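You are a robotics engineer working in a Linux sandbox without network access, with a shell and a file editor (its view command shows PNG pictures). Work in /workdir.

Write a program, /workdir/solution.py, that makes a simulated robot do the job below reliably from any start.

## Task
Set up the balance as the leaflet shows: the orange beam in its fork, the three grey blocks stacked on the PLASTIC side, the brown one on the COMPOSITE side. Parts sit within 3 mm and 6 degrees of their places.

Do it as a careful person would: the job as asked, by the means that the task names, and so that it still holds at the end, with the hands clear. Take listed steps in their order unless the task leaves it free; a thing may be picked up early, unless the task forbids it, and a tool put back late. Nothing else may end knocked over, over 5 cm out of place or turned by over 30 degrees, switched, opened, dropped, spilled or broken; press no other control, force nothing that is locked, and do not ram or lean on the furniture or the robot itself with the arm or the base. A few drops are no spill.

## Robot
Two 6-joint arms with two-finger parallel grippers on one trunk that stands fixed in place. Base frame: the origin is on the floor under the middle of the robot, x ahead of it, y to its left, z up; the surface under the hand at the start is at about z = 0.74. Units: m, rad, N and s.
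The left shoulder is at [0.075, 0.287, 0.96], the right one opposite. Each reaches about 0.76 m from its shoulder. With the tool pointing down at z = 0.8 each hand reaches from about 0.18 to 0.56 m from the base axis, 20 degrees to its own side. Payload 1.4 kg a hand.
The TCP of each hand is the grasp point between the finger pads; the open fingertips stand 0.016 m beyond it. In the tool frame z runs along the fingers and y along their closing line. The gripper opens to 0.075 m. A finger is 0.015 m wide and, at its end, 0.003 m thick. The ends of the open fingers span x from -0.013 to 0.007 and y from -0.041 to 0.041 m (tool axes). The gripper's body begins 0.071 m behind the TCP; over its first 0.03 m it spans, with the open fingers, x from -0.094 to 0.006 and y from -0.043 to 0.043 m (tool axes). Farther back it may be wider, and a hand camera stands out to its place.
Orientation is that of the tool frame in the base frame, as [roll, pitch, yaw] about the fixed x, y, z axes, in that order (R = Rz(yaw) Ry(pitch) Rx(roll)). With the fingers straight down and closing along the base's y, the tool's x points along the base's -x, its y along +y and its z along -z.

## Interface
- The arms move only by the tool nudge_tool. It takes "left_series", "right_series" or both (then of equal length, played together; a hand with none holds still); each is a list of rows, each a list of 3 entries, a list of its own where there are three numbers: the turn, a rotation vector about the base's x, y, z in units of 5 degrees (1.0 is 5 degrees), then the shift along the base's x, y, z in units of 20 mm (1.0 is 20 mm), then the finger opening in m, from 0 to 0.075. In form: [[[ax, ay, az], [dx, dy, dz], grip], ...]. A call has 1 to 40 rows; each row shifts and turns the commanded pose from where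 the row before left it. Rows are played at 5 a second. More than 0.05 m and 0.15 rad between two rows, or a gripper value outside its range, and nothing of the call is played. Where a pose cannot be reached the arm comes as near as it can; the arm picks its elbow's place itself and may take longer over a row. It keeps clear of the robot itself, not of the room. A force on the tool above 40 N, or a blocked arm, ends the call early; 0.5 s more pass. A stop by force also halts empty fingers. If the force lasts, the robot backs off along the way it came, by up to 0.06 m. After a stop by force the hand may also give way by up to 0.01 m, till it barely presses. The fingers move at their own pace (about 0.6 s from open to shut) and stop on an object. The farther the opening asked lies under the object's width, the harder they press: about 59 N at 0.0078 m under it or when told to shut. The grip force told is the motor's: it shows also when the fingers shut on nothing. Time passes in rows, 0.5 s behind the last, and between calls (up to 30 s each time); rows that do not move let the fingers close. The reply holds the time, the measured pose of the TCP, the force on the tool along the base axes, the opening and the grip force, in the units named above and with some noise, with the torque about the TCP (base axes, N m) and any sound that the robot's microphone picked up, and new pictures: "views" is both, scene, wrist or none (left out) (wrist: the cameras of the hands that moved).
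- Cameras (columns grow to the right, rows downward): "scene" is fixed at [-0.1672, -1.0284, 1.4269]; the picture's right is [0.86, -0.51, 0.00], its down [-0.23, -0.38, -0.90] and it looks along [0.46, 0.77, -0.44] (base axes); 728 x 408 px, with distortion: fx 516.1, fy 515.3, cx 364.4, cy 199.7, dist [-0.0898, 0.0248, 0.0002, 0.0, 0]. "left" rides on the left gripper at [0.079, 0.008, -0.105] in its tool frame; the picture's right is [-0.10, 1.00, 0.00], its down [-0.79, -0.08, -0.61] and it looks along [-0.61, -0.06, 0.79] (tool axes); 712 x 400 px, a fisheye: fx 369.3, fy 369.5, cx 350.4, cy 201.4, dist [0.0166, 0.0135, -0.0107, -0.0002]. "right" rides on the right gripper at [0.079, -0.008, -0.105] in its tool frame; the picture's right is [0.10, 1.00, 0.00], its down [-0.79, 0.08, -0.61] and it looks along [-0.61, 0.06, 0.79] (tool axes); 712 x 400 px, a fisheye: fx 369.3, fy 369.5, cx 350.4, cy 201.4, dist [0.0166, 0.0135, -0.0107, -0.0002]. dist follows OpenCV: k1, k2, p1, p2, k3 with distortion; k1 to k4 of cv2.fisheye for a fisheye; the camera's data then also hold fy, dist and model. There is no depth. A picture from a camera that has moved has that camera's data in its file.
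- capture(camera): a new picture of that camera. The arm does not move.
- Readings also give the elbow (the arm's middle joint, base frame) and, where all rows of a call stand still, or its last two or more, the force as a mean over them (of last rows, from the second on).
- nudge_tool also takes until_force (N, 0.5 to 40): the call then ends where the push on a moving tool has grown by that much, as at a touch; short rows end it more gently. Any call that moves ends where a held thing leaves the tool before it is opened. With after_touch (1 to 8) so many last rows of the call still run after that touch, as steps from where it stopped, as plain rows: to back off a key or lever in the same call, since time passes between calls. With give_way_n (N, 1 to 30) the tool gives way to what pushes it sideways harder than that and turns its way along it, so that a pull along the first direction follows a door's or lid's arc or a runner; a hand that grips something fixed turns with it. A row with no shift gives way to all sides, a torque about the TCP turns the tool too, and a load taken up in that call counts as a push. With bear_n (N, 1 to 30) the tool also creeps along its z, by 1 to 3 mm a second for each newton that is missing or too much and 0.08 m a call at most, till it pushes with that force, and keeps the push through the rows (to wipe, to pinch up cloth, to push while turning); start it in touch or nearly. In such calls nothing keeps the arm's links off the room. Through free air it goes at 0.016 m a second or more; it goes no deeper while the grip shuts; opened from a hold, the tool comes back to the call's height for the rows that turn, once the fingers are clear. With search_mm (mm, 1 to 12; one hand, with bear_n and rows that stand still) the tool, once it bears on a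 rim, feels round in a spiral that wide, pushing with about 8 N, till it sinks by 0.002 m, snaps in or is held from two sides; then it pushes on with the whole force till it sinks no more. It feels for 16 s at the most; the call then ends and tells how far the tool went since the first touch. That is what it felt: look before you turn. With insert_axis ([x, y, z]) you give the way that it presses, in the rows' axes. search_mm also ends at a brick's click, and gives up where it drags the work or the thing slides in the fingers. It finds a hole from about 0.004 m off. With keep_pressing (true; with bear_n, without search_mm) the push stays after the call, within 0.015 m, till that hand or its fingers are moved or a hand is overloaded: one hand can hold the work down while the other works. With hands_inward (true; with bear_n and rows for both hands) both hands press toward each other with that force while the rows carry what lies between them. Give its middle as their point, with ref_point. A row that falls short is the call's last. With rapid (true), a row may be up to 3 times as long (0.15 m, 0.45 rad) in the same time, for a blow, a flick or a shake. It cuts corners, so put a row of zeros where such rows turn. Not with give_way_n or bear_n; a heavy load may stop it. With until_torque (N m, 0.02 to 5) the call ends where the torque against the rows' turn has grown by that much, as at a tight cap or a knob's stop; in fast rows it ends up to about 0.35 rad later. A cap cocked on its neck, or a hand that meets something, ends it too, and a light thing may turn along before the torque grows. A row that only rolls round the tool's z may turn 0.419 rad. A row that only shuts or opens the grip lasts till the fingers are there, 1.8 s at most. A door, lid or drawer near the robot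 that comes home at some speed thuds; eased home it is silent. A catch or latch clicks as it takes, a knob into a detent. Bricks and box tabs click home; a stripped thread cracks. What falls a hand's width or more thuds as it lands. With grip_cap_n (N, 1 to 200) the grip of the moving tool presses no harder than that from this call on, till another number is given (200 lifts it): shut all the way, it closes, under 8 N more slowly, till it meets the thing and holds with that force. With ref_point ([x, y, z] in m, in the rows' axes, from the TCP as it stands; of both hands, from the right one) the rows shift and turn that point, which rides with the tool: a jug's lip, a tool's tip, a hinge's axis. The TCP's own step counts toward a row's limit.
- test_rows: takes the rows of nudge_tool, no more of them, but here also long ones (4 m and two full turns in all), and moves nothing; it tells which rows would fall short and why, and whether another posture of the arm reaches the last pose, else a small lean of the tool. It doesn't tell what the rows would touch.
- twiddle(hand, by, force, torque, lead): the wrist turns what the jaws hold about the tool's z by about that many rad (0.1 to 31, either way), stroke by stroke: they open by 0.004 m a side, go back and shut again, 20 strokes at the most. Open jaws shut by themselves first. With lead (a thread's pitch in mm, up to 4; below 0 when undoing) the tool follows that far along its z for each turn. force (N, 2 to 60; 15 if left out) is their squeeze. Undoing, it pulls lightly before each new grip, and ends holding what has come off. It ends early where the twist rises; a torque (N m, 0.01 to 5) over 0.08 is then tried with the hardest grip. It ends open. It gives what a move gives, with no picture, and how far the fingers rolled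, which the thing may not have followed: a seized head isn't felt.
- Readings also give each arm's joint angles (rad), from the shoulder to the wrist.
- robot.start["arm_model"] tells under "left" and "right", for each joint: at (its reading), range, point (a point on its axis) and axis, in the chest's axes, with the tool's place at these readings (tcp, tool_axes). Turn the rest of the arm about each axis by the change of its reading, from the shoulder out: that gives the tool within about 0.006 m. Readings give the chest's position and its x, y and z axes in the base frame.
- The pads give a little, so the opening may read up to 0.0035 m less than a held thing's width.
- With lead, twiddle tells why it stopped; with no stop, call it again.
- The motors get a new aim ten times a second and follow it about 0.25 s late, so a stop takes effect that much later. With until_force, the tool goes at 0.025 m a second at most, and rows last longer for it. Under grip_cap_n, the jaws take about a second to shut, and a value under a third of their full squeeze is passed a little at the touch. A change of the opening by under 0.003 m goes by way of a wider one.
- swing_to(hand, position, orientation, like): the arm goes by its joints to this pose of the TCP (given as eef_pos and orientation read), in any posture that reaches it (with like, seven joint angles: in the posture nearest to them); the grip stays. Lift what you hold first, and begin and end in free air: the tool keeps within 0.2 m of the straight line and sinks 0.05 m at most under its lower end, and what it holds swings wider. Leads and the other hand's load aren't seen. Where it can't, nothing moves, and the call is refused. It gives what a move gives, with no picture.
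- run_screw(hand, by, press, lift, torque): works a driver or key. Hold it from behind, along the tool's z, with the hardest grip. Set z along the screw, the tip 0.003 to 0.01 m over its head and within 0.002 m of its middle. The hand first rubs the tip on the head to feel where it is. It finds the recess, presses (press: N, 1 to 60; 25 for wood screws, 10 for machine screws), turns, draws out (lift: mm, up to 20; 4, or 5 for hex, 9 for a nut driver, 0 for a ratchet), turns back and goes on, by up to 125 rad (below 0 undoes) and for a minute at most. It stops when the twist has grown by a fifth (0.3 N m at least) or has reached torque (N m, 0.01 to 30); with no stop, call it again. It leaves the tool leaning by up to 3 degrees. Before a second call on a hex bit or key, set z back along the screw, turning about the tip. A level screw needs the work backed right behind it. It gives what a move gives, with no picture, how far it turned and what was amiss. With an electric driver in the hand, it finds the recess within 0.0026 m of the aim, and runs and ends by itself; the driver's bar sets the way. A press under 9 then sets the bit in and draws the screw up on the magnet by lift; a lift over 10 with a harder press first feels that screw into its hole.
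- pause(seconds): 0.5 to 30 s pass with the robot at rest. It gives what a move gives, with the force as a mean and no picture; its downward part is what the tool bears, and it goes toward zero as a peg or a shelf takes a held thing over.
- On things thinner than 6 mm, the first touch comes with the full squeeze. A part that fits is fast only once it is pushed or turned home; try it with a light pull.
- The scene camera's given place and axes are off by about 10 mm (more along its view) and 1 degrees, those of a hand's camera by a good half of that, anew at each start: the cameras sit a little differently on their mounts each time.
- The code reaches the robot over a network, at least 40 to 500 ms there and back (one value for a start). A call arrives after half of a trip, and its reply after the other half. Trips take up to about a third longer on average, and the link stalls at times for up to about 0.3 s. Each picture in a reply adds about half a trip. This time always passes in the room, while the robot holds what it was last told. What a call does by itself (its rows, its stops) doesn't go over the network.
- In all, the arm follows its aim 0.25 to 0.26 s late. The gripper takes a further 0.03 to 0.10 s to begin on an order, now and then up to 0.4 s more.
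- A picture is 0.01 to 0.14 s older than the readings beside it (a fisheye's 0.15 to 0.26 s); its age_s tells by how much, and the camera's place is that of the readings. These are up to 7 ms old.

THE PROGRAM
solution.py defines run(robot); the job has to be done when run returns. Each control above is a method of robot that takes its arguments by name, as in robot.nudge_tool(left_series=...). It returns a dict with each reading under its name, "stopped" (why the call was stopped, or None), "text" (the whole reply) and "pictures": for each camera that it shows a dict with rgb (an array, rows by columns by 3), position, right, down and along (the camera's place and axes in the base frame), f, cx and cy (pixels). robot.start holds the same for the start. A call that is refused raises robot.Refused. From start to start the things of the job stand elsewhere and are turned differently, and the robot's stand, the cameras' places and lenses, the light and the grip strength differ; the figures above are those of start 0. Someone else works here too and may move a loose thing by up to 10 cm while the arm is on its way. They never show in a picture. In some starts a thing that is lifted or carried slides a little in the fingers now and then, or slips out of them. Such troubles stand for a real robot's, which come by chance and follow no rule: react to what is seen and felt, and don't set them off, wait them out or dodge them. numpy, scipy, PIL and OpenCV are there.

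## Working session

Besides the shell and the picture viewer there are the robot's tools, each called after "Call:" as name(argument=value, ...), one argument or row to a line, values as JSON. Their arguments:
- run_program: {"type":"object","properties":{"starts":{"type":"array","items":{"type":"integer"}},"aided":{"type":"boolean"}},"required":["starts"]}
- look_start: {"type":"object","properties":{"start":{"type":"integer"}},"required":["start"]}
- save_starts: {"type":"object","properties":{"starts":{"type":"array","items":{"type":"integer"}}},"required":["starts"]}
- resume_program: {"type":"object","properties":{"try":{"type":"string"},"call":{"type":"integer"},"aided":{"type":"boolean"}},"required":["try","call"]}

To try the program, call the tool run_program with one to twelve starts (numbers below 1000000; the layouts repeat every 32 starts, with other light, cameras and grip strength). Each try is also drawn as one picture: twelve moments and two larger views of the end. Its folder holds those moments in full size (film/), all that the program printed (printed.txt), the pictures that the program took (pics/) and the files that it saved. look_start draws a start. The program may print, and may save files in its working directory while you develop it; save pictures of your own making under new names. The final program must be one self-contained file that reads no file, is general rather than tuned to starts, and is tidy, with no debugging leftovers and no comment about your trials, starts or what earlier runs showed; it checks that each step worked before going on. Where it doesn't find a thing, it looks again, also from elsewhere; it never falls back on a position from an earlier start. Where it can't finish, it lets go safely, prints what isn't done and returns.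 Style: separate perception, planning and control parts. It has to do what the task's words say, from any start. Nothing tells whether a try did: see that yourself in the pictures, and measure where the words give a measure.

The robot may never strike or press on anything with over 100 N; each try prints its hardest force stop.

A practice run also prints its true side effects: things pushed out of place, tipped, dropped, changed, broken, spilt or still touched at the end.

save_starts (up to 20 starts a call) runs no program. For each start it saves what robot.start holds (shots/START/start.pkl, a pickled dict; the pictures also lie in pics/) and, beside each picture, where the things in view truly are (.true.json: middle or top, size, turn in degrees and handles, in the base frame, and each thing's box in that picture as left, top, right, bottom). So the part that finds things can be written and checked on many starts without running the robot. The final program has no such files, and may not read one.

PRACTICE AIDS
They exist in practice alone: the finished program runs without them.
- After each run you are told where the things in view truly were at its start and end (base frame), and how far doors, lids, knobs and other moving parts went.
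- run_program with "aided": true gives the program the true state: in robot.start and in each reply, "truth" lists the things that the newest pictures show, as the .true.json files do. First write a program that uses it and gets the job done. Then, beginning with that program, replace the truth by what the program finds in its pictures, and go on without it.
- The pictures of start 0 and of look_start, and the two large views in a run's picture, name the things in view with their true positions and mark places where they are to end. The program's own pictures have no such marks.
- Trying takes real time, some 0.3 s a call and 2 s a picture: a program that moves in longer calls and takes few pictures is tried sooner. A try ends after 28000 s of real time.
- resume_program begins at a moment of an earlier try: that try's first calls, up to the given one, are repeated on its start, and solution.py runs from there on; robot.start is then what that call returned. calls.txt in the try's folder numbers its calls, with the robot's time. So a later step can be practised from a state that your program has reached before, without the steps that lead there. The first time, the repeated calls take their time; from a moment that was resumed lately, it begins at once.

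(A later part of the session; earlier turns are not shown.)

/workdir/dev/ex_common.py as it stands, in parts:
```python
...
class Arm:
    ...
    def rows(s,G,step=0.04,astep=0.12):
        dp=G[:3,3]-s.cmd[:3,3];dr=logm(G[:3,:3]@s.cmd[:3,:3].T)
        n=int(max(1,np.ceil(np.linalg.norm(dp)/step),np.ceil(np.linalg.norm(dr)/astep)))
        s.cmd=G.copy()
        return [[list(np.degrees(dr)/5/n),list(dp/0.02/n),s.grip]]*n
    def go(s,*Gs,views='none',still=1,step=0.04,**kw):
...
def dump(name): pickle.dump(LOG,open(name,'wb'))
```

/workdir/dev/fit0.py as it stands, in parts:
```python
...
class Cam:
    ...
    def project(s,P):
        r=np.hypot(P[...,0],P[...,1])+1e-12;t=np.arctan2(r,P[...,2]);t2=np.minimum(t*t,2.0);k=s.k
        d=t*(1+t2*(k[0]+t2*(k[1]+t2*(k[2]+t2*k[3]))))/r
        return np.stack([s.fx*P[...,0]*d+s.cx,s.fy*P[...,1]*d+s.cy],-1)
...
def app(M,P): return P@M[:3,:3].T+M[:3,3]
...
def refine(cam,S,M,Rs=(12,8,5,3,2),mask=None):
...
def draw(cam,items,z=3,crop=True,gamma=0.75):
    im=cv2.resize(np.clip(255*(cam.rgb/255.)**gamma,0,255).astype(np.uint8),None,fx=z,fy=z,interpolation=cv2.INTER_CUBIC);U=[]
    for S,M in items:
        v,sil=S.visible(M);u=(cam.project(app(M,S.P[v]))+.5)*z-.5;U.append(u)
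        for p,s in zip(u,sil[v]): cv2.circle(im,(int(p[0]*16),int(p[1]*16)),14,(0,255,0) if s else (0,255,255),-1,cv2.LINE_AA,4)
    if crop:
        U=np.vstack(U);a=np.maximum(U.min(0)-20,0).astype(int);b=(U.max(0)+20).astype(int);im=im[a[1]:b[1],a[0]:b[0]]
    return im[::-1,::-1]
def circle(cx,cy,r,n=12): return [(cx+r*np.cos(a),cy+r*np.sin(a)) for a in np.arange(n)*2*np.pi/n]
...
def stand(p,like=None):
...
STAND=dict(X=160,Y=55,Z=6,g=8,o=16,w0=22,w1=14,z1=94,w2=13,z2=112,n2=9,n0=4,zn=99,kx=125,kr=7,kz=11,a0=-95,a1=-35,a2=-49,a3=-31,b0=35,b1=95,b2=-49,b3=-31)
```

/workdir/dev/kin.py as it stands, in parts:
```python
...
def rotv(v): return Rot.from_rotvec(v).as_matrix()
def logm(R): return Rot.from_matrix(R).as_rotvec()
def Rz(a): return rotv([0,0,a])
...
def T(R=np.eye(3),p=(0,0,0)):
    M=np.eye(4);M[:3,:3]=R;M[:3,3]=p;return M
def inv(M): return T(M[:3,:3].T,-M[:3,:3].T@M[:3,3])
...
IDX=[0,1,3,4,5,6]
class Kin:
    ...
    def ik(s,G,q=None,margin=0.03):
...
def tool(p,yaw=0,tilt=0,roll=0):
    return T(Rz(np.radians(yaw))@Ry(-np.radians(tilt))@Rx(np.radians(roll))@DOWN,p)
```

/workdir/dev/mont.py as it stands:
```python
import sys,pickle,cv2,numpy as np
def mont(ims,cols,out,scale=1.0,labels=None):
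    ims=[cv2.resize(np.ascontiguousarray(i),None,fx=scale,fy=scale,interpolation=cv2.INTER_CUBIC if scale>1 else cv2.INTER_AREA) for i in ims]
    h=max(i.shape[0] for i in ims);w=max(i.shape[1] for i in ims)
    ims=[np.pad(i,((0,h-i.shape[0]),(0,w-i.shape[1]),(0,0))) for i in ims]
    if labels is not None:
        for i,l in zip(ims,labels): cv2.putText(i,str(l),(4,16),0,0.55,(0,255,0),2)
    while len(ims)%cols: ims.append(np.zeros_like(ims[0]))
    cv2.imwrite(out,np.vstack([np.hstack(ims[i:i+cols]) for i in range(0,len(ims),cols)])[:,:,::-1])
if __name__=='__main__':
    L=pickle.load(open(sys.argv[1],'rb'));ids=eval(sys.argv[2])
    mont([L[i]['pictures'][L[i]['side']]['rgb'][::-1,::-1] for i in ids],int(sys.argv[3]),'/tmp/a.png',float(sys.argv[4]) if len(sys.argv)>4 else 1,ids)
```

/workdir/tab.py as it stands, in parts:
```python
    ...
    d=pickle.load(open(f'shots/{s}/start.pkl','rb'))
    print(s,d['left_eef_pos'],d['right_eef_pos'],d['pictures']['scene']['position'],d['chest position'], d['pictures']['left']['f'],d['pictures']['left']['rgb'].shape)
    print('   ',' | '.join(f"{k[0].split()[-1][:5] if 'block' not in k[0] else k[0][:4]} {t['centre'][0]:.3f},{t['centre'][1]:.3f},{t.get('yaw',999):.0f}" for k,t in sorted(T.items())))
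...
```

View /tmp/a.png

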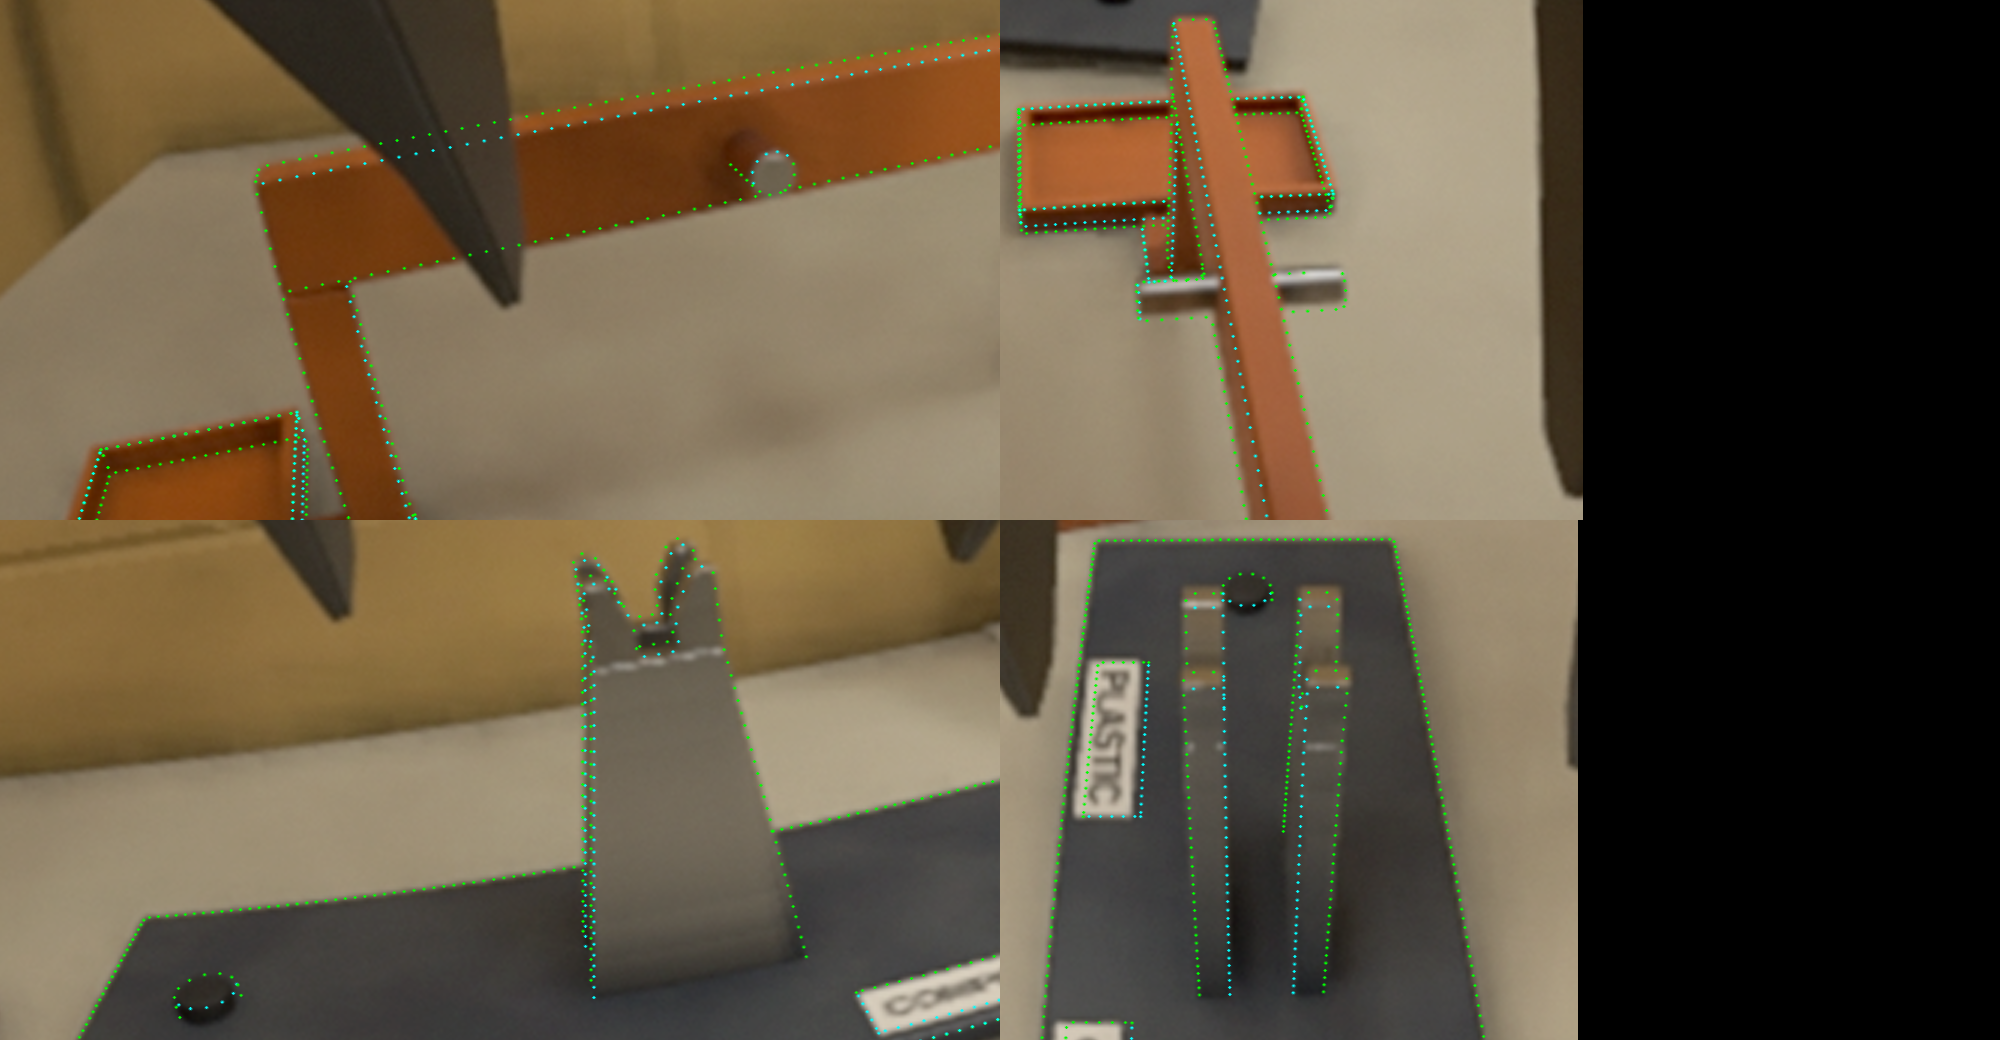

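```bash
cd /workdir/dev; cat > ex2.py <<'E'
def run(robot):
    L,R=Arm(robot,'left'),Arm(robot,'right')
    L.go(tool([0.36,0.2,0.98],-45,30),tool([0.36,0.06,1.0],-90,70))
    for g in (0.075,0.045):
      for y in (0,90,45,-45,-90):
        R.grip=g
        G=tool([0.36,-0.08,0.93],y,0);print(R.K.ik(G)[1])
        R.go(G,still=3)
        r=L.go(views='wrist');
    R.grip=0.075
    R.go(tool([0.3,-0.35,1.0]))
    L.go(tool([0.36,0.2,0.98],-45,30),tool([0.44,0.167,0.90],0,20))
    G=tool([0.455,0.167,0.80],0,20)
    L.go(G,views='wrist')
    for ax in range(3):
        for s in [1]*5+[-1]*10+[1]*5:
            G=G.copy();G[ax,3]+=s*0.002
            L.go(G,views='wrist',still=1)
    L.go(tool([0.44,0.167,0.90],0,20))
    dump('ex2.pkl')
E
cat kin.py ex_common.py ex2.py > ../solution.py
```

```text
(no output)
```

Call:
run_program(
  starts=[7],
)

```text
start 7: the program ran to its end; ended at 130 s after 85 calls; force stops 0; side effects: none; picture: runs/005_start7/film.png
truly, at the start (base frame, m): orange beam middle [0.41, 0.374, 0.781], turned -75.0 degrees; plastic block middle [0.418, -0.447, 0.75], turned 92.0 degrees; plastic block middle [0.417, -0.25, 0.75], turned -23.0 degrees; plastic block middle [0.317, 0.001, 0.75], turned -82.0 degrees; composite block middle [0.342, -0.132, 0.75], turned 94.0 degrees; balance stand middle [0.477, 0.04, 0.796], turned -90.0 degrees; balance leaflet middle [0.596, -0.345, 0.873], turned -90.0 degrees
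truly, at the end (base frame, m): orange beam middle [0.41, 0.374, 0.781], turned -75.0 degrees; plastic block middle [0.418, -0.447, 0.75], turned 92.0 degrees; plastic block middle [0.417, -0.25, 0.75], turned -23.0 degrees; plastic block middle [0.317, 0.001, 0.75], turned -82.0 degrees; composite block middle [0.342, -0.132, 0.75], turned 94.0 degrees; balance stand middle [0.477, 0.04, 0.796], turned -90.0 degrees; balance leaflet middle [0.596, -0.345, 0.873], turned -90.0 degrees; vice jaw middle [0.082, -0.73, 0.95], slid to -0.0 (shut 0.0, open 0.08)
truly, parts that move: vice jaw slides from 0 (shut) to 80 (open) mm: -0 at the start, -0 to -0 on the way, -0 at the end
.7  2.9] deg [-0.7 -0.4 -0.2] F [-3.5, 2.4, 0.7] w 0.075 None
left t 98.3 err mm [0.1 0.8 2.6] deg [-0.7 -0.5 -0.2] F [-4.1, 2.0, 1.3] w 0.075 None
left t 99.5 err mm [ 0.2 -1.1  2.6] deg [-0.7 -0.5 -0.2] F [-2.3, 0.8, 0.6] w 0.075 None
left t 100.7 err mm [ 0.4 -2.   2.7] deg [-0.6 -0.5  0.1] F [-2.0, 0.4, 0.9] w 0.075 None
left t 101.9 err mm [ 1.1 -2.9  2.7] deg [-0.6 -0.5  0.1] F [-0.6, 0.3, 0.7] w 0.075 None
left t 103.2 err mm [ 1.  -4.2  2.7] deg [-0.6 -0.5  0.1] F [0.4, -1.0, 0.6] w 0.075 None
left t 104.4 err mm [ 0.9 -4.   2.2] deg [-0.5 -0.4  0.1] F [1.8, -1.7, 0.7] w 0.075 None
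left t 105.5 err mm [ 1.  -3.4  0.2] deg [-0.4 -0.4  0.1] F [0.7, -1.1, 0.9] w 0.075 None
left t 106.7 err mm [ 0.7 -3.2 -1.7] deg [-0.4 -0.3  0.1] F [1.2, -1.0, -0.6] w 0.075 None
left t 107.9 err mm [-1.3 -2.2 -3.9] deg [-0.2  0.2  0.1] F [-0.2, -1.0, -0.7] w 0.075 None
left t 109.1 err mm [-2.5 -2.  -5.7] deg [-0.1  0.4  0.2] F [0.2, -0.4, -1.6] w 0.075 None
left t 110.3 err mm [-3.3 -1.5 -7.4] deg [-0.1  0.6  0.2] F [2.0, -1.4, -3.1] w 0.075 None
left t 111.4 err mm [-3.2 -1.5 -5.4] deg [-0.1  0.6  0.2] F [1.9, -2.0, -2.2] w 0.075 None
left t 112.6 err mm [-3.2 -1.4 -3.5] deg [-0.1  0.6  0.2] F [2.1, -1.0, -0.9] w 0.075 None
left t 113.8 err mm [-3.2 -1.5 -1.6] deg [-0.1  0.6  0.2] F [0.0, -0.7, -0.5] w 0.075 None
left t 114.9 err mm [-2.  -1.7  0.3] deg [-0.2  0.4  0.1] F [1.7, -1.4, -0.3] w 0.075 None
left t 116.1 err mm [-1.  -2.   2.3] deg [-0.2  0.1  0.3] F [1.7, -0.9, 0.3] w 0.075 None
left t 117.3 err mm [ 0.6 -2.7  4.2] deg [-0.4 -0.3  0.2] F [0.1, -0.3, 1.9] w 0.075 None
left t 118.4 err mm [ 1.5 -2.9  6.3] deg [-0.5 -0.5  0.1] F [0.3, -1.2, 2.0] w 0.075 None
left t 119.6 err mm [ 1.6 -3.1  7.9] deg [-0.5 -0.6  0.1] F [-0.3, -0.5, 2.1] w 0.075 None
left t 120.8 err mm [ 1.1 -2.5  6.5] deg [-0.5 -0.5  0.1] F [-3.8, 1.0, 2.7] w 0.075 None
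left t 122.0 err mm [ 1.6 -2.8  8. ] deg [-0.5 -0.7  0.1] F [0.9, -0.8, 2.1] w 0.075 None
left t 123.2 err mm [ 1.6 -2.7  6.1] deg [-0.5 -0.6  0.1] F [-1.8, -0.6, 1.6] w 0.075 None
left t 124.3 err mm [ 1.6 -2.6  4.3] deg [-0.5 -0.6  0.1] F [-0.4, -0.3, 1.0] w 0.075 None
left t 125.5 err mm [ 1.4 -2.7  2.3] deg [-0.5 -0.6  0.1] F [-0.2, -0.5, 0.2] w 0.075 None
left t 126.7 err mm [ 0.9 -2.4  0.3] deg [-0.4 -0.5  0.2] F [0.2, -0.5, 0.1] w 0.075 None
left t 127.9 err mm [ 0.4 -2.4 -1.7] deg [-0.4 -0.4  0.1] F [0.2, 0.1, -0.9] w 0.075 None
left t 129.4 err mm [-1.5  1.9 -7.8] deg [ 0.1  0.9 -0. ] F [0.6, 0.5, -1.6] w 0.075 None
```

```bash
cd /workdir/dev; cat > c3.py <<'E'
from fit0 import *
from mont import mont
import pickle
L=pickle.load(open('../runs/005_start7/ex2.pkl','rb'))
ims=[np.clip(255*(L[i]['pictures']['left']['rgb'][::-1,::-1]/255.)**0.55,0,255).astype(np.uint8)[60:,170:570] for i in (0,1,2,4,5,7)]
mont(ims,3,'/tmp/a.png',1.5,[0,1,2,4,5,7])
K=Kin(pickle.load(open('../shots/7/start.pkl','rb')),'left')
_,masks=pickle.load(open('c1.pkl','rb'))
p=dict(STAND,Z=8,z1=93.4,zn=101.4,w0=26,w2=14,n2=9.3,n0=4.6,kz=14,a0=-96,a1=-33,b0=33,b1=96,a2=-50,a3=-33,b2=-50,b3=-33,z2=111.5)
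S=stand(p);WS=T(Rz(np.radians(-90)),[0.477,0.04,0.74])
M=None
for i,l in enumerate(L[10:]):
    cam=Cam(l['pictures']['left']);Tr=T(Rot.from_euler('xyz',l['left_orientation']).as_matrix(),l['left_eef_pos'])
    if M is None:
        M=min((refine(cam,S,T(rotv([a,b,c]))@inv(cam.pose)@WS,mask=masks['left']) for a in(0,.05,-.05) for b in (0,.05,-.05) for c in(0,.04)),key=lambda x:x[1]/x[2]**2)[0];X=WS@inv(M)@inv(cam.pose)
    M,e,f=refine(cam,S,inv(X@cam.pose)@WS,(8,5,3,2,2),mask=masks['left']);X=WS@inv(M)@inv(cam.pose)
    Tt=X@Tr
    qc=K.ik(l['cmd'])[0];qm=K.ik(Tr)[0]
    if i==0: T0=Tr
    if i%2==0: print(i,'cmd',np.round((l['cmd'][:3,3]-T0[:3,3])*1e3).astype(int),'meas',np.round((Tr[:3,3]-T0[:3,3])*1e3,1),'dq',np.round((qc-qm)*1e3).astype(int),'vis-meas',np.round((Tt[:3,3]-Tr[:3,3])*1e3,1),np.round(np.degrees(logm(X[:3,:3])),1),round(e,2))
cv2.imwrite('/tmp/b.png',draw(cam,[(S,M)],1,False)[:,:,::-1])
E
python3 c3.py
```

```text
0 cmd [-2  4 -7] meas [0. 0. 0.] dq [-2 16  3 -3 11 -3] vis-meas [ 3.8  8.5 -5. ] [ 2.2  1.  -1.7] 0.34
2 cmd [ 2  4 -7] meas [-1.1  1.7 -4.9] dq [ -3  14 -14   3   9  -2] vis-meas [ 4.2  8.5 -5.3] [ 2.1  0.9 -1.9] 0.35
4 cmd [ 6  4 -7] meas [ 4.7  1.3 -4.1] dq [ -2  17 -16  12  10  -2] vis-meas [ 4.1  8.6 -5.1] [ 2.2  1.  -1.8] 0.36
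6 cmd [ 6  4 -7] meas [ 7.4  1.4 -4.3] dq [-1 10 -6 12  9  0] vis-meas [ 4.1  8.1 -5. ] [ 2.3  1.  -1.7] 0.35
8 cmd [ 2  4 -7] meas [ 3.5  2.4 -7. ] dq [ 2 -2  3  4 10  2] vis-meas [ 3.9  8.2 -4.7] [ 2.2  1.4 -1.8] 0.38
10 cmd [-2  4 -7] meas [ -3.    3.5 -11.1] dq [  1 -14   7  -6   7   3] vis-meas [ 4.2 10.3 -5.6] [ 2.1  1.1 -1.7] 0.35
12 cmd [-6  4 -7] meas [ -8.8   4.7 -12.4] dq [  3 -14   1  -5   9   4] vis-meas [ 4.2 10.9 -5.8] [ 2.1  0.9 -1.6] 0.4
14 cmd [-10   4  -7] meas [-12.2   5.4 -12.2] dq [  5 -15   3  -6   9   5] vis-meas [ 4.7 10.8 -5.7] [ 2.1  1.  -1.6] 0.34
16 cmd [-10   4  -7] meas [-14.1   5.6 -11.9] dq [ 4 -9 -4 -6  9  4] vis-meas [ 4.1 10.8 -5.6] [ 2.1  1.  -1.6] 0.35
18 cmd [-6  4 -7] meas [-9.7  4.4 -9.6] dq [  1   1 -12   3   7   1] vis-meas [ 4.3 10.6 -5.5] [ 2.1  1.  -1.7] 0.36
20 cmd [-2  4 -7] meas [-2.6  2.5 -4.7] dq [  0  12 -11   8   7  -3] vis-meas [ 4.6 10.  -5.2] [ 2.1  1.  -1.7] 0.33
22 cmd [-2  8 -7] meas [-2.1  4.3 -4.6] dq [ -6   8  -3   3   2 -10] vis-meas [ 4.2  8.6 -5.1] [ 2.2  1.  -1.9] 0.31
24 cmd [-2 12 -7] meas [-1.   8.1 -4.6] dq [ -6   4   3   0   1 -10] vis-meas [ 4.2  8.4 -5.1] [ 2.1  1.  -1.8] 0.34
26 cmd [-2 12 -7] meas [-0.7  9.7 -4.8] dq [-3  4  2  1  1 -5] vis-meas [ 4.   8.6 -5.2] [ 2.1  1.  -1.8] 0.37
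28 cmd [-2  8 -7] meas [-1.4  7.9 -5. ] dq [ 2  9 -6  6  4  3] vis-meas [ 4.7 10.3 -5.3] [ 2.1  1.  -1.6] 0.36
30 cmd [-2  4 -7] meas [-2.3  5.4 -4.9] dq [  6  12 -11   6   6   5] vis-meas [ 4.7 10.7 -5.3] [ 2.2  1.  -1.6] 0.37
32 cmd [-2  0 -7] meas [-2.2  1.3 -4.8] dq [  7  14 -15  11   9   6] vis-meas [ 5.  10.9 -5.1] [ 2.2  0.9 -1.7] 0.34
34 cmd [-2 -4 -7] meas [-2.1 -3.6 -4.2] dq [  5  15 -13   9  11   5] vis-meas [ 4.4 11.1 -5.5] [ 2.2  0.8 -1.5] 0.39
36 cmd [-2 -4 -7] meas [-1.8 -5.4 -4.5] dq [  1  12 -11  11   9   1] vis-meas [ 5.1 11.6 -7.3] [ 1.9  0.1 -2. ] 0.39
38 cmd [-2  0 -7] meas [-0.9 -3.2 -4.4] dq [-3  7 -1  5  4 -7] vis-meas [ 4.2  8.6 -5.2] [ 2.2  1.  -1.8] 0.29
40 cmd [-2  4 -7] meas [-1.1 -0.3 -4.9] dq [-6  4  3  2  2 -9] vis-meas [ 4.1  8.5 -5.4] [ 2.2  1.  -1.8] 0.33
42 cmd [-2  4 -3] meas [-1.3  0.5 -4.8] dq [-5 -5 -1 12  1 -9] vis-meas [ 4.1  8.5 -5.4] [ 2.2  1.  -1.8] 0.35
44 cmd [-2  4  1] meas [-4.5  1.7 -4.8] dq [ -5 -11  -8  11   1  -9] vis-meas [ 4.   8.7 -5.8] [ 2.2  1.  -1.9] 0.34
46 cmd [-2  4  1] meas [-5.2  2.2 -4.5] dq [ -4 -10  -7   6   3  -8] vis-meas [ 3.6  8.6 -5.7] [ 2.2  1.1 -1.8] 0.33
48 cmd [-2  4 -3] meas [-5.2  2.2 -4.7] dq [-4 -2 -2 -7  3 -8] vis-meas [ 3.7  8.7 -5.6] [ 2.2  1.  -1.9] 0.32
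50 cmd [-2  4 -7] meas [-3.   1.7 -4.8] dq [ -4   5   3 -10   1  -9] vis-meas [ 4.1  8.6 -5.5] [ 2.2  1.  -1.9] 0.32
52 cmd [ -2   4 -11] meas [-0.5  0.8 -4.8] dq [-4 13  6 -9  2 -8] vis-meas [ 4.2  8.7 -5.1] [ 2.2  0.9 -1.9] 0.36
54 cmd [ -2   4 -15] meas [-0.9  1.2 -8.6] dq [-3 15  3 -8  2 -7] vis-meas [ 4.7  9.3 -6.5] [ 1.8  0.  -2.2] 0.37
56 cmd [ -2   4 -15] meas [-0.4  1.  -9. ] dq [-3 14  3 -5  2 -7] vis-meas [ 4.   8.4 -4.9] [ 2.2  1.  -1.8] 0.32
58 cmd [ -2   4 -11] meas [-0.6  1.  -8.8] dq [-4  6 -2  8  2 -7] vis-meas [ 4.   8.6 -5.1] [ 2.2  1.  -1.8] 0.33
60 cmd [-2  4 -7] meas [-1.6  1.3 -8.8] dq [-4 -2 -7 16  1 -7] vis-meas [ 4.1  8.8 -5.6] [ 2.2  1.  -1.8] 0.39
```

View /tmp/a.png

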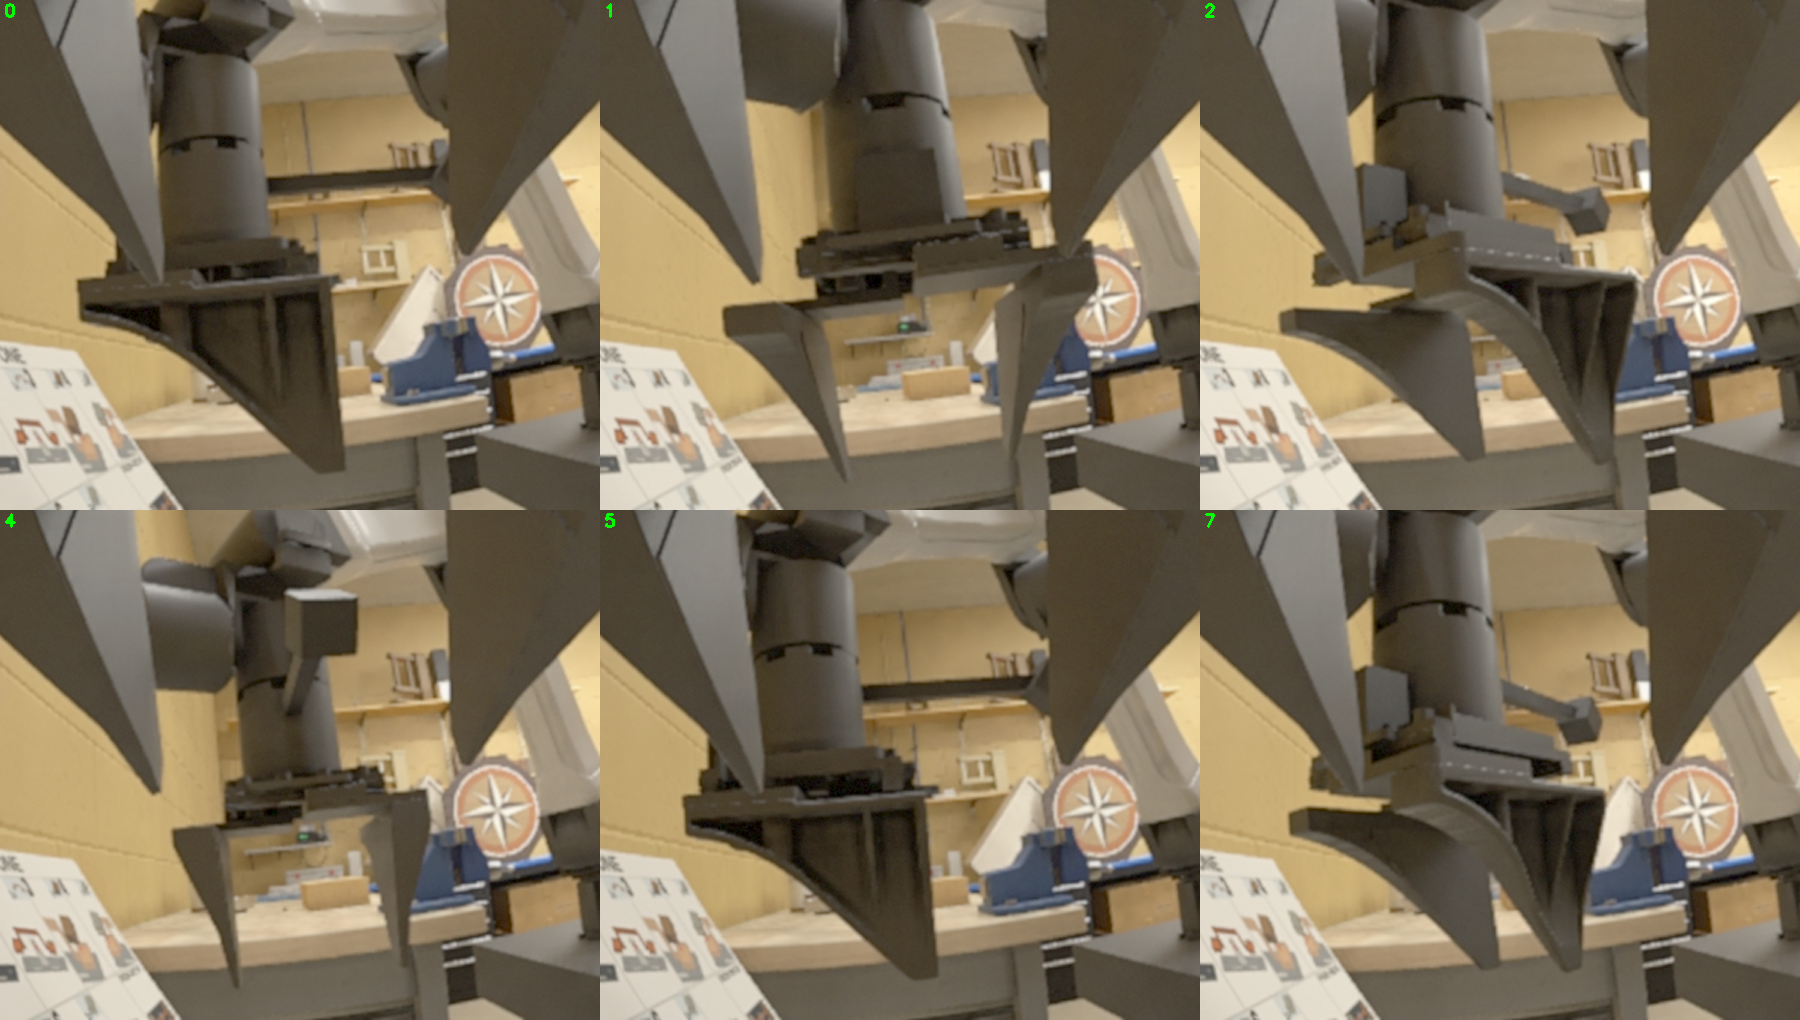

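```bash
cd /workdir/dev; cat > plot.py <<'E'
import numpy as np,cv2
def plot(series,w=600,h=260,title='',x=None):
    im=np.full((h,w,3),255,np.uint8);A=np.concatenate([np.ravel(s) for s in series]);lo,hi=np.nanmin(A),np.nanmax(A)+1e-9
    cols=[(255,0,0),(0,0,255),(0,150,0),(200,0,200),(0,0,0),(0,180,180)]
    Y=lambda v:int(h-10-(v-lo)/(hi-lo)*(h-30))
    if lo<0<hi: cv2.line(im,(0,Y(0)),(w,Y(0)),(200,200,200))
    for s,c in zip(series,cols):
        xs=np.arange(len(s)) if x is None else np.array(x);xs=(xs-xs.min())/(np.ptp(xs)+1e-9)
        P=np.array([(int(10+a*(w-20)),Y(v)) for a,v in zip(xs,s)])
        if x is None: cv2.polylines(im,[P],False,c,1,cv2.LINE_AA)
        for p in P: cv2.circle(im,tuple(int(a) for a in p),2,c,-1)
    cv2.putText(im,f'{title} [{lo:.1f},{hi:.1f}]',(5,14),0,0.5,(0,0,0),1);return im
E
cat > c4.py <<'E'
from kin import *
from plot import *
from mont import mont
import pickle
L=pickle.load(open('../runs/005_start7/ex2.pkl','rb'))[10:]
K=Kin(pickle.load(open('../shots/7/start.pkl','rb')),'left')
QC=np.array([K.ik(l['cmd'])[0] for l in L]);QM=np.array([K.ik(T(Rot.from_euler('xyz',l['left_orientation']).as_matrix(),l['left_eef_pos']))[0] for l in L])
QR=np.array([l['left_joint angles'] for l in L])[:,IDX]
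print((QR-QM).mean(0)*1e3,(QR-QM).std(0)*1e3,QM[0])
mont([plot([(QC[:,i]-QC[0,i])*1e3,(QM[:,i]-QC[0,i])*1e3,(QC-QM)[:,i]*1e3],title=f'j{i}') for i in range(6)],3,'/tmp/a.png')
E
python3 c4.py
```

```text
[ 0.45268919  0.48693597 -1.87387848  1.47872421  0.04689769 -0.12631938] [0.79292438 0.77041387 0.79500346 1.16287449 0.94429815 0.81938573] [0.33881567 0.57368633 1.79801871 0.422678   1.67307013 0.32151508]
```

View /tmp/a.png

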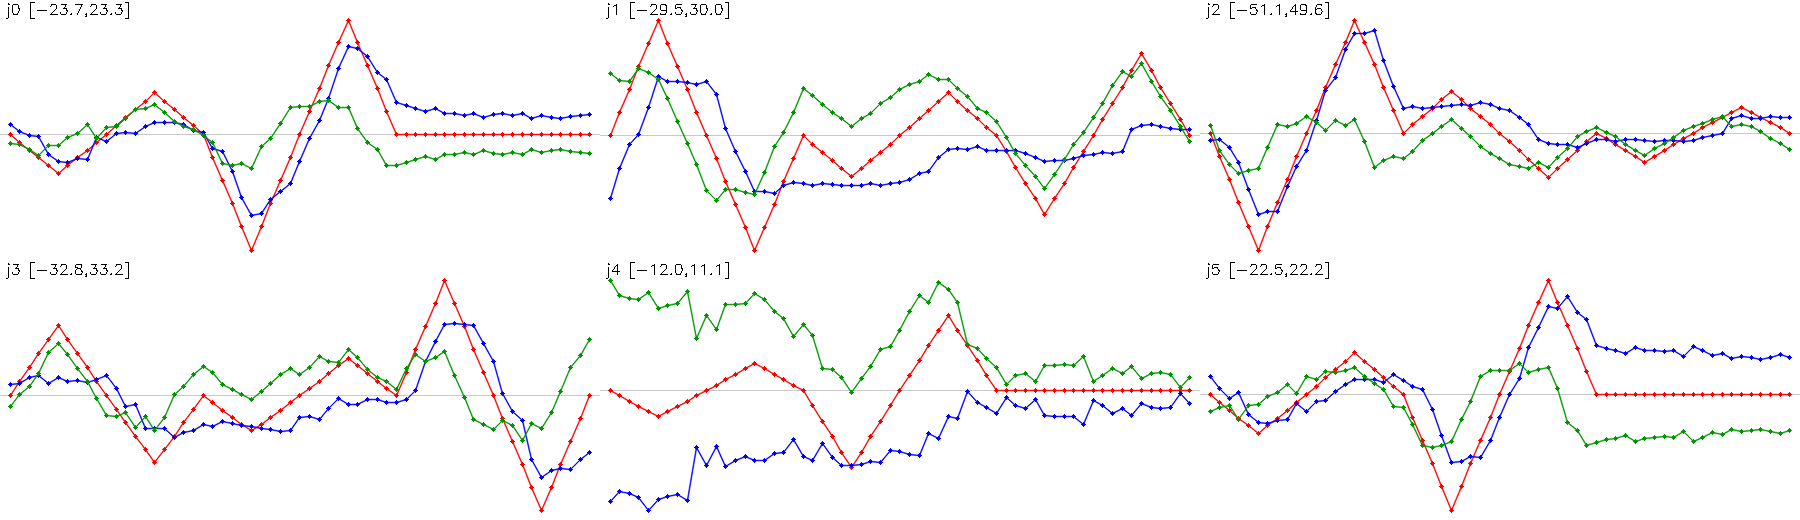

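```bash
cd /workdir/dev; cat > c5.py <<'E'
from fit0 import *
from mont import mont
import pickle
L=pickle.load(open('../runs/005_start7/ex2.pkl','rb'))
def rect(cam,M,o,a,b,ra,rb,z,grid=10,gamma=0.5):
    A,B=np.meshgrid(np.arange(ra[0],ra[1],1/z),np.arange(rb[0],rb[1],1/z))
    P=(np.array(o)+A[...,None]*a+B[...,None]*b)*1e-3;u=cam.project(app(M,P)).astype(np.float32)
    im=cv2.remap(cam.rgb,u[...,0],u[...,1],cv2.INTER_CUBIC);im=np.clip(255*(im/255.)**gamma,0,255).astype(np.uint8)
    for x in range(ra[0],ra[1],grid):
        cv2.putText(im,str(x),(int((x-ra[0])*z)-8,12),0,0.35,(0,0,255),1)
        for y in range(rb[0],rb[1],grid): cv2.circle(im,(int(round((x-ra[0])*z)),int(round((y-rb[0])*z))),1,(0,255,0),-1)
    for y in range(rb[0],rb[1],grid): cv2.putText(im,str(y),(0,int((y-rb[0])*z)+4),0,0.35,(0,0,255),1)
    return im
if __name__=='__main__':
  ims=[]
  for i,o,a,b,ra in[(0,[0,40,0],[1,0,0],[0,0,1],(-120,40)),(4,[5,0,0],[0,1,0],[0,0,1],(-80,80)),(1,[-10,0,0],[0,1,0],[0,0,1],(-80,80))]:
    cam=Cam(L[i]['pictures']['left']);Tr=T(Rot.from_euler('xyz',L[i]['right_orientation']).as_matrix(),L[i]['right_eef_pos'])
    M=inv(cam.pose)@Tr;print(inv(M)[:3,3])
    ims.append(rect(cam,M,o,np.array(a),np.array(b),ra,(-120,50),4))
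  mont(ims,3,'/tmp/a.png')
E
python3 c5.py
```

```text
[-0.01093961  0.27072347 -0.02844972]
[ 0.26687699  0.02022585 -0.03758415]
[-0.26809681 -0.00391303 -0.03993979]
```

View /tmp/a.png

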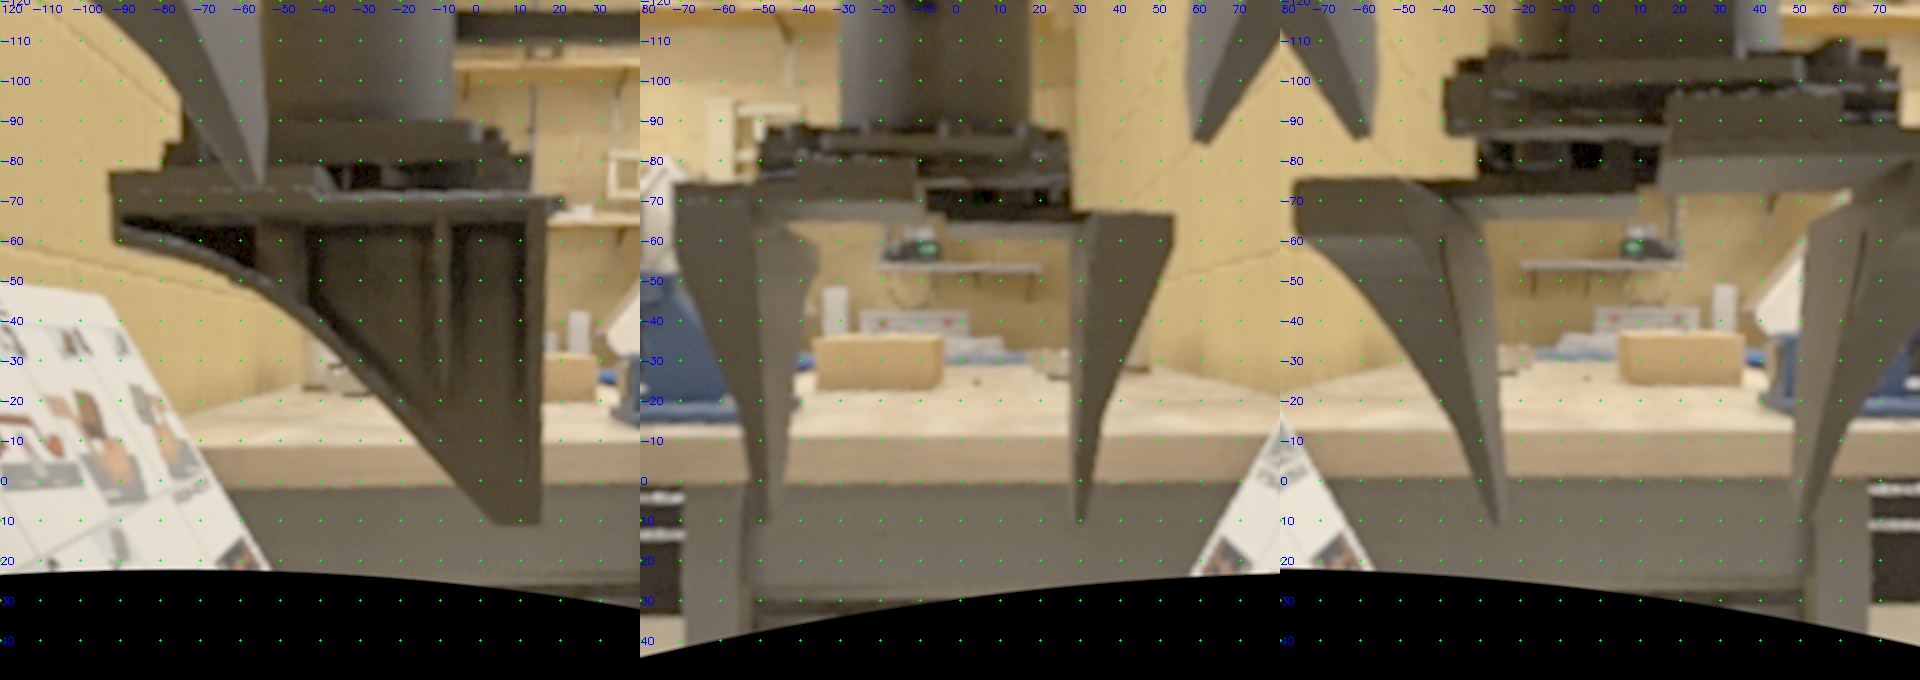

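```bash
cd /workdir/dev; cat > c6.py <<'E'
import json,pickle,numpy as np,cv2
from mont import mont
ims=[];rows=[]
for s in range(32):
    d=pickle.load(open(f'../shots/{s}/start.pkl','rb'))
    for c in['left','right']:
        im=d['pictures'][c]['rgb'];f=cv2.GaussianBlur(im.astype(np.float32),(0,0),1.0)
        for t in json.load(open(f'../shots/{s}/pics/000_{c}.true.json'))['things']:
            if 'block' not in t['name'] or 'box' not in t: continue
            a,b,c2,e=t['box']
            if a<12 or b<12 or c2>700 or e>170: continue
            col=f[(b+e)//2,(a+c2)//2];ring=np.vstack([f[b-10:e+10,a-10],f[b-10:e+10,c2+10],f[e+10,a:c2]]);tab=np.median(ring,0)
            rows.append((t['name'][0],*tab,*(col/tab),im[b-10:e+10,a-10].astype(float).__sub__(f[b-10:e+10,a-10]).std()))
for k in'pc':
    A=np.array([r[1:] for r in rows if r[0]==k]);np.set_printoptions(precision=2,suppress=True)
    B=np.c_[A,A[:,2]/A[:,0],A[:,5]/A[:,3],A[:,4]/A[:,3]]
    print(k,len(A),'table rgb, ratio rgb, noise, table b/r, rel b/r, rel g/r');print(np.percentile(B,[0,5,50,95,100],axis=0))
for s in (1,3,4,8,13,15,19,21,22,26,29,31):
    d=pickle.load(open(f'../shots/{s}/start.pkl','rb'));ims.append(d['pictures']['left' if s%2 else 'right']['rgb'][::-1,::-1])
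mont(ims,4,'/tmp/a.png',0.66)
E
python3 c6.py
```

```text
p 37 table rgb, ratio rgb, noise, table b/r, rel b/r, rel g/r
[[108.81  99.23  80.54   0.8    0.81   0.83   0.54   0.65   1.03   1.01]
 [126.68 111.9   89.62   0.81   0.82   0.85   0.57   0.66   1.05   1.02]
 [158.43 145.75 119.05   0.86   0.88   0.94   0.67   0.73   1.09   1.03]
 [220.97 195.2  160.67   0.91   0.95   1.01   3.05   0.81   1.12   1.04]
 [233.84 210.77 171.63   1.01   1.05   1.12   4.1    0.81   1.14   1.08]]
c 11 table rgb, ratio rgb, noise, table b/r, rel b/r, rel g/r
[[122.75 107.89  86.68   0.73   0.54   0.37   0.63   0.67   0.5    0.74]
 [129.41 116.21  91.46   0.73   0.54   0.38   0.63   0.68   0.51   0.74]
 [186.47 164.93 131.9    0.77   0.58   0.41   0.77   0.72   0.53   0.75]
 [221.54 192.26 155.48   0.8    0.6    0.43   3.74   0.79   0.55   0.76]
 [236.28 201.92 159.32   0.8    0.61   0.43   3.79   0.8    0.55   0.76]]
```

View /tmp/a.png

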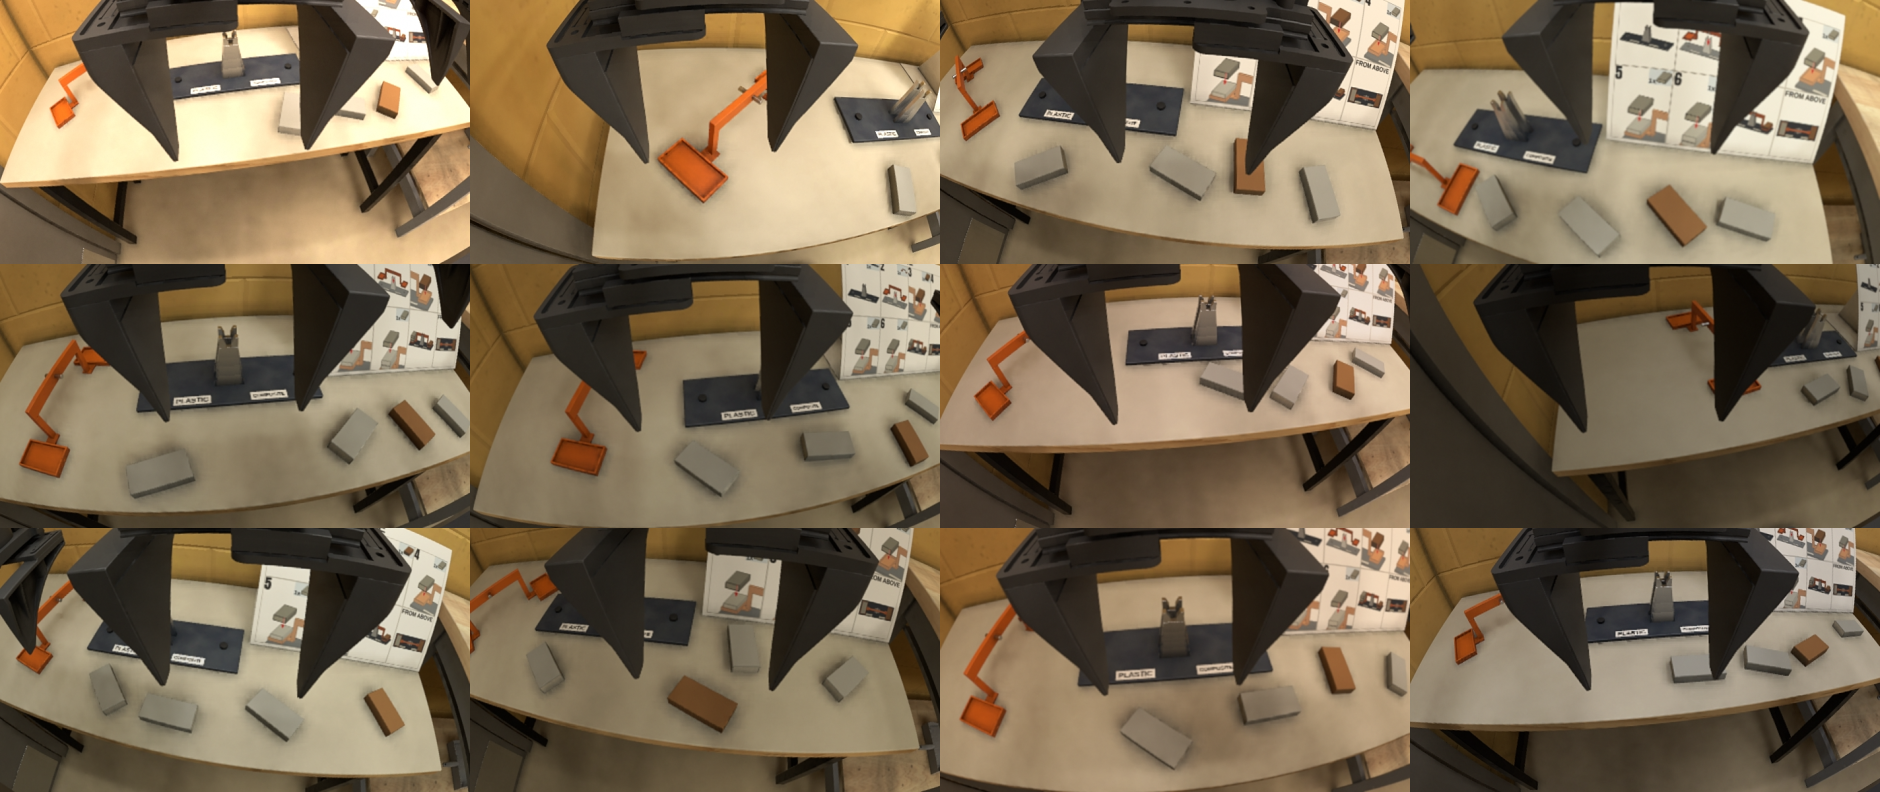

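```bash
cd /workdir/dev; cat > c7.py <<'E'
import json,pickle,numpy as np,cv2
from mont import mont
ims=[]
for s in (1,3,4,8,13,15,19,21,22,26,29,31):
    d=pickle.load(open(f'../shots/{s}/start.pkl','rb'));im=d['pictures']['left' if s%2 else 'right']['rgb'][::-1,::-1]
    f=np.log(cv2.GaussianBlur(im.astype(np.float32),(0,0),1.2)+2)
    c=f[...,2]-0.5*(f[...,0]+f[...,1]);l=f.mean(2)
    m=(l>np.percentile(l,60))&(c>-0.5)&(c<-0.1);c0=np.median(c[m]);print(s,c0)
    ims.append(np.dstack([np.clip(128+(c-c0)*900,0,255).astype(np.uint8)]*3))
mont(ims,4,'/tmp/a.png',0.66)
E
python3 c7.py
```

```text
1 -0.2686863
3 -0.26820064
4 -0.2510743
8 -0.21797419
13 -0.25821543
15 -0.27393675
19 -0.25041103
21 -0.26127863
22 -0.21343279
26 -0.29829597
29 -0.3183384
31 -0.1734376
```

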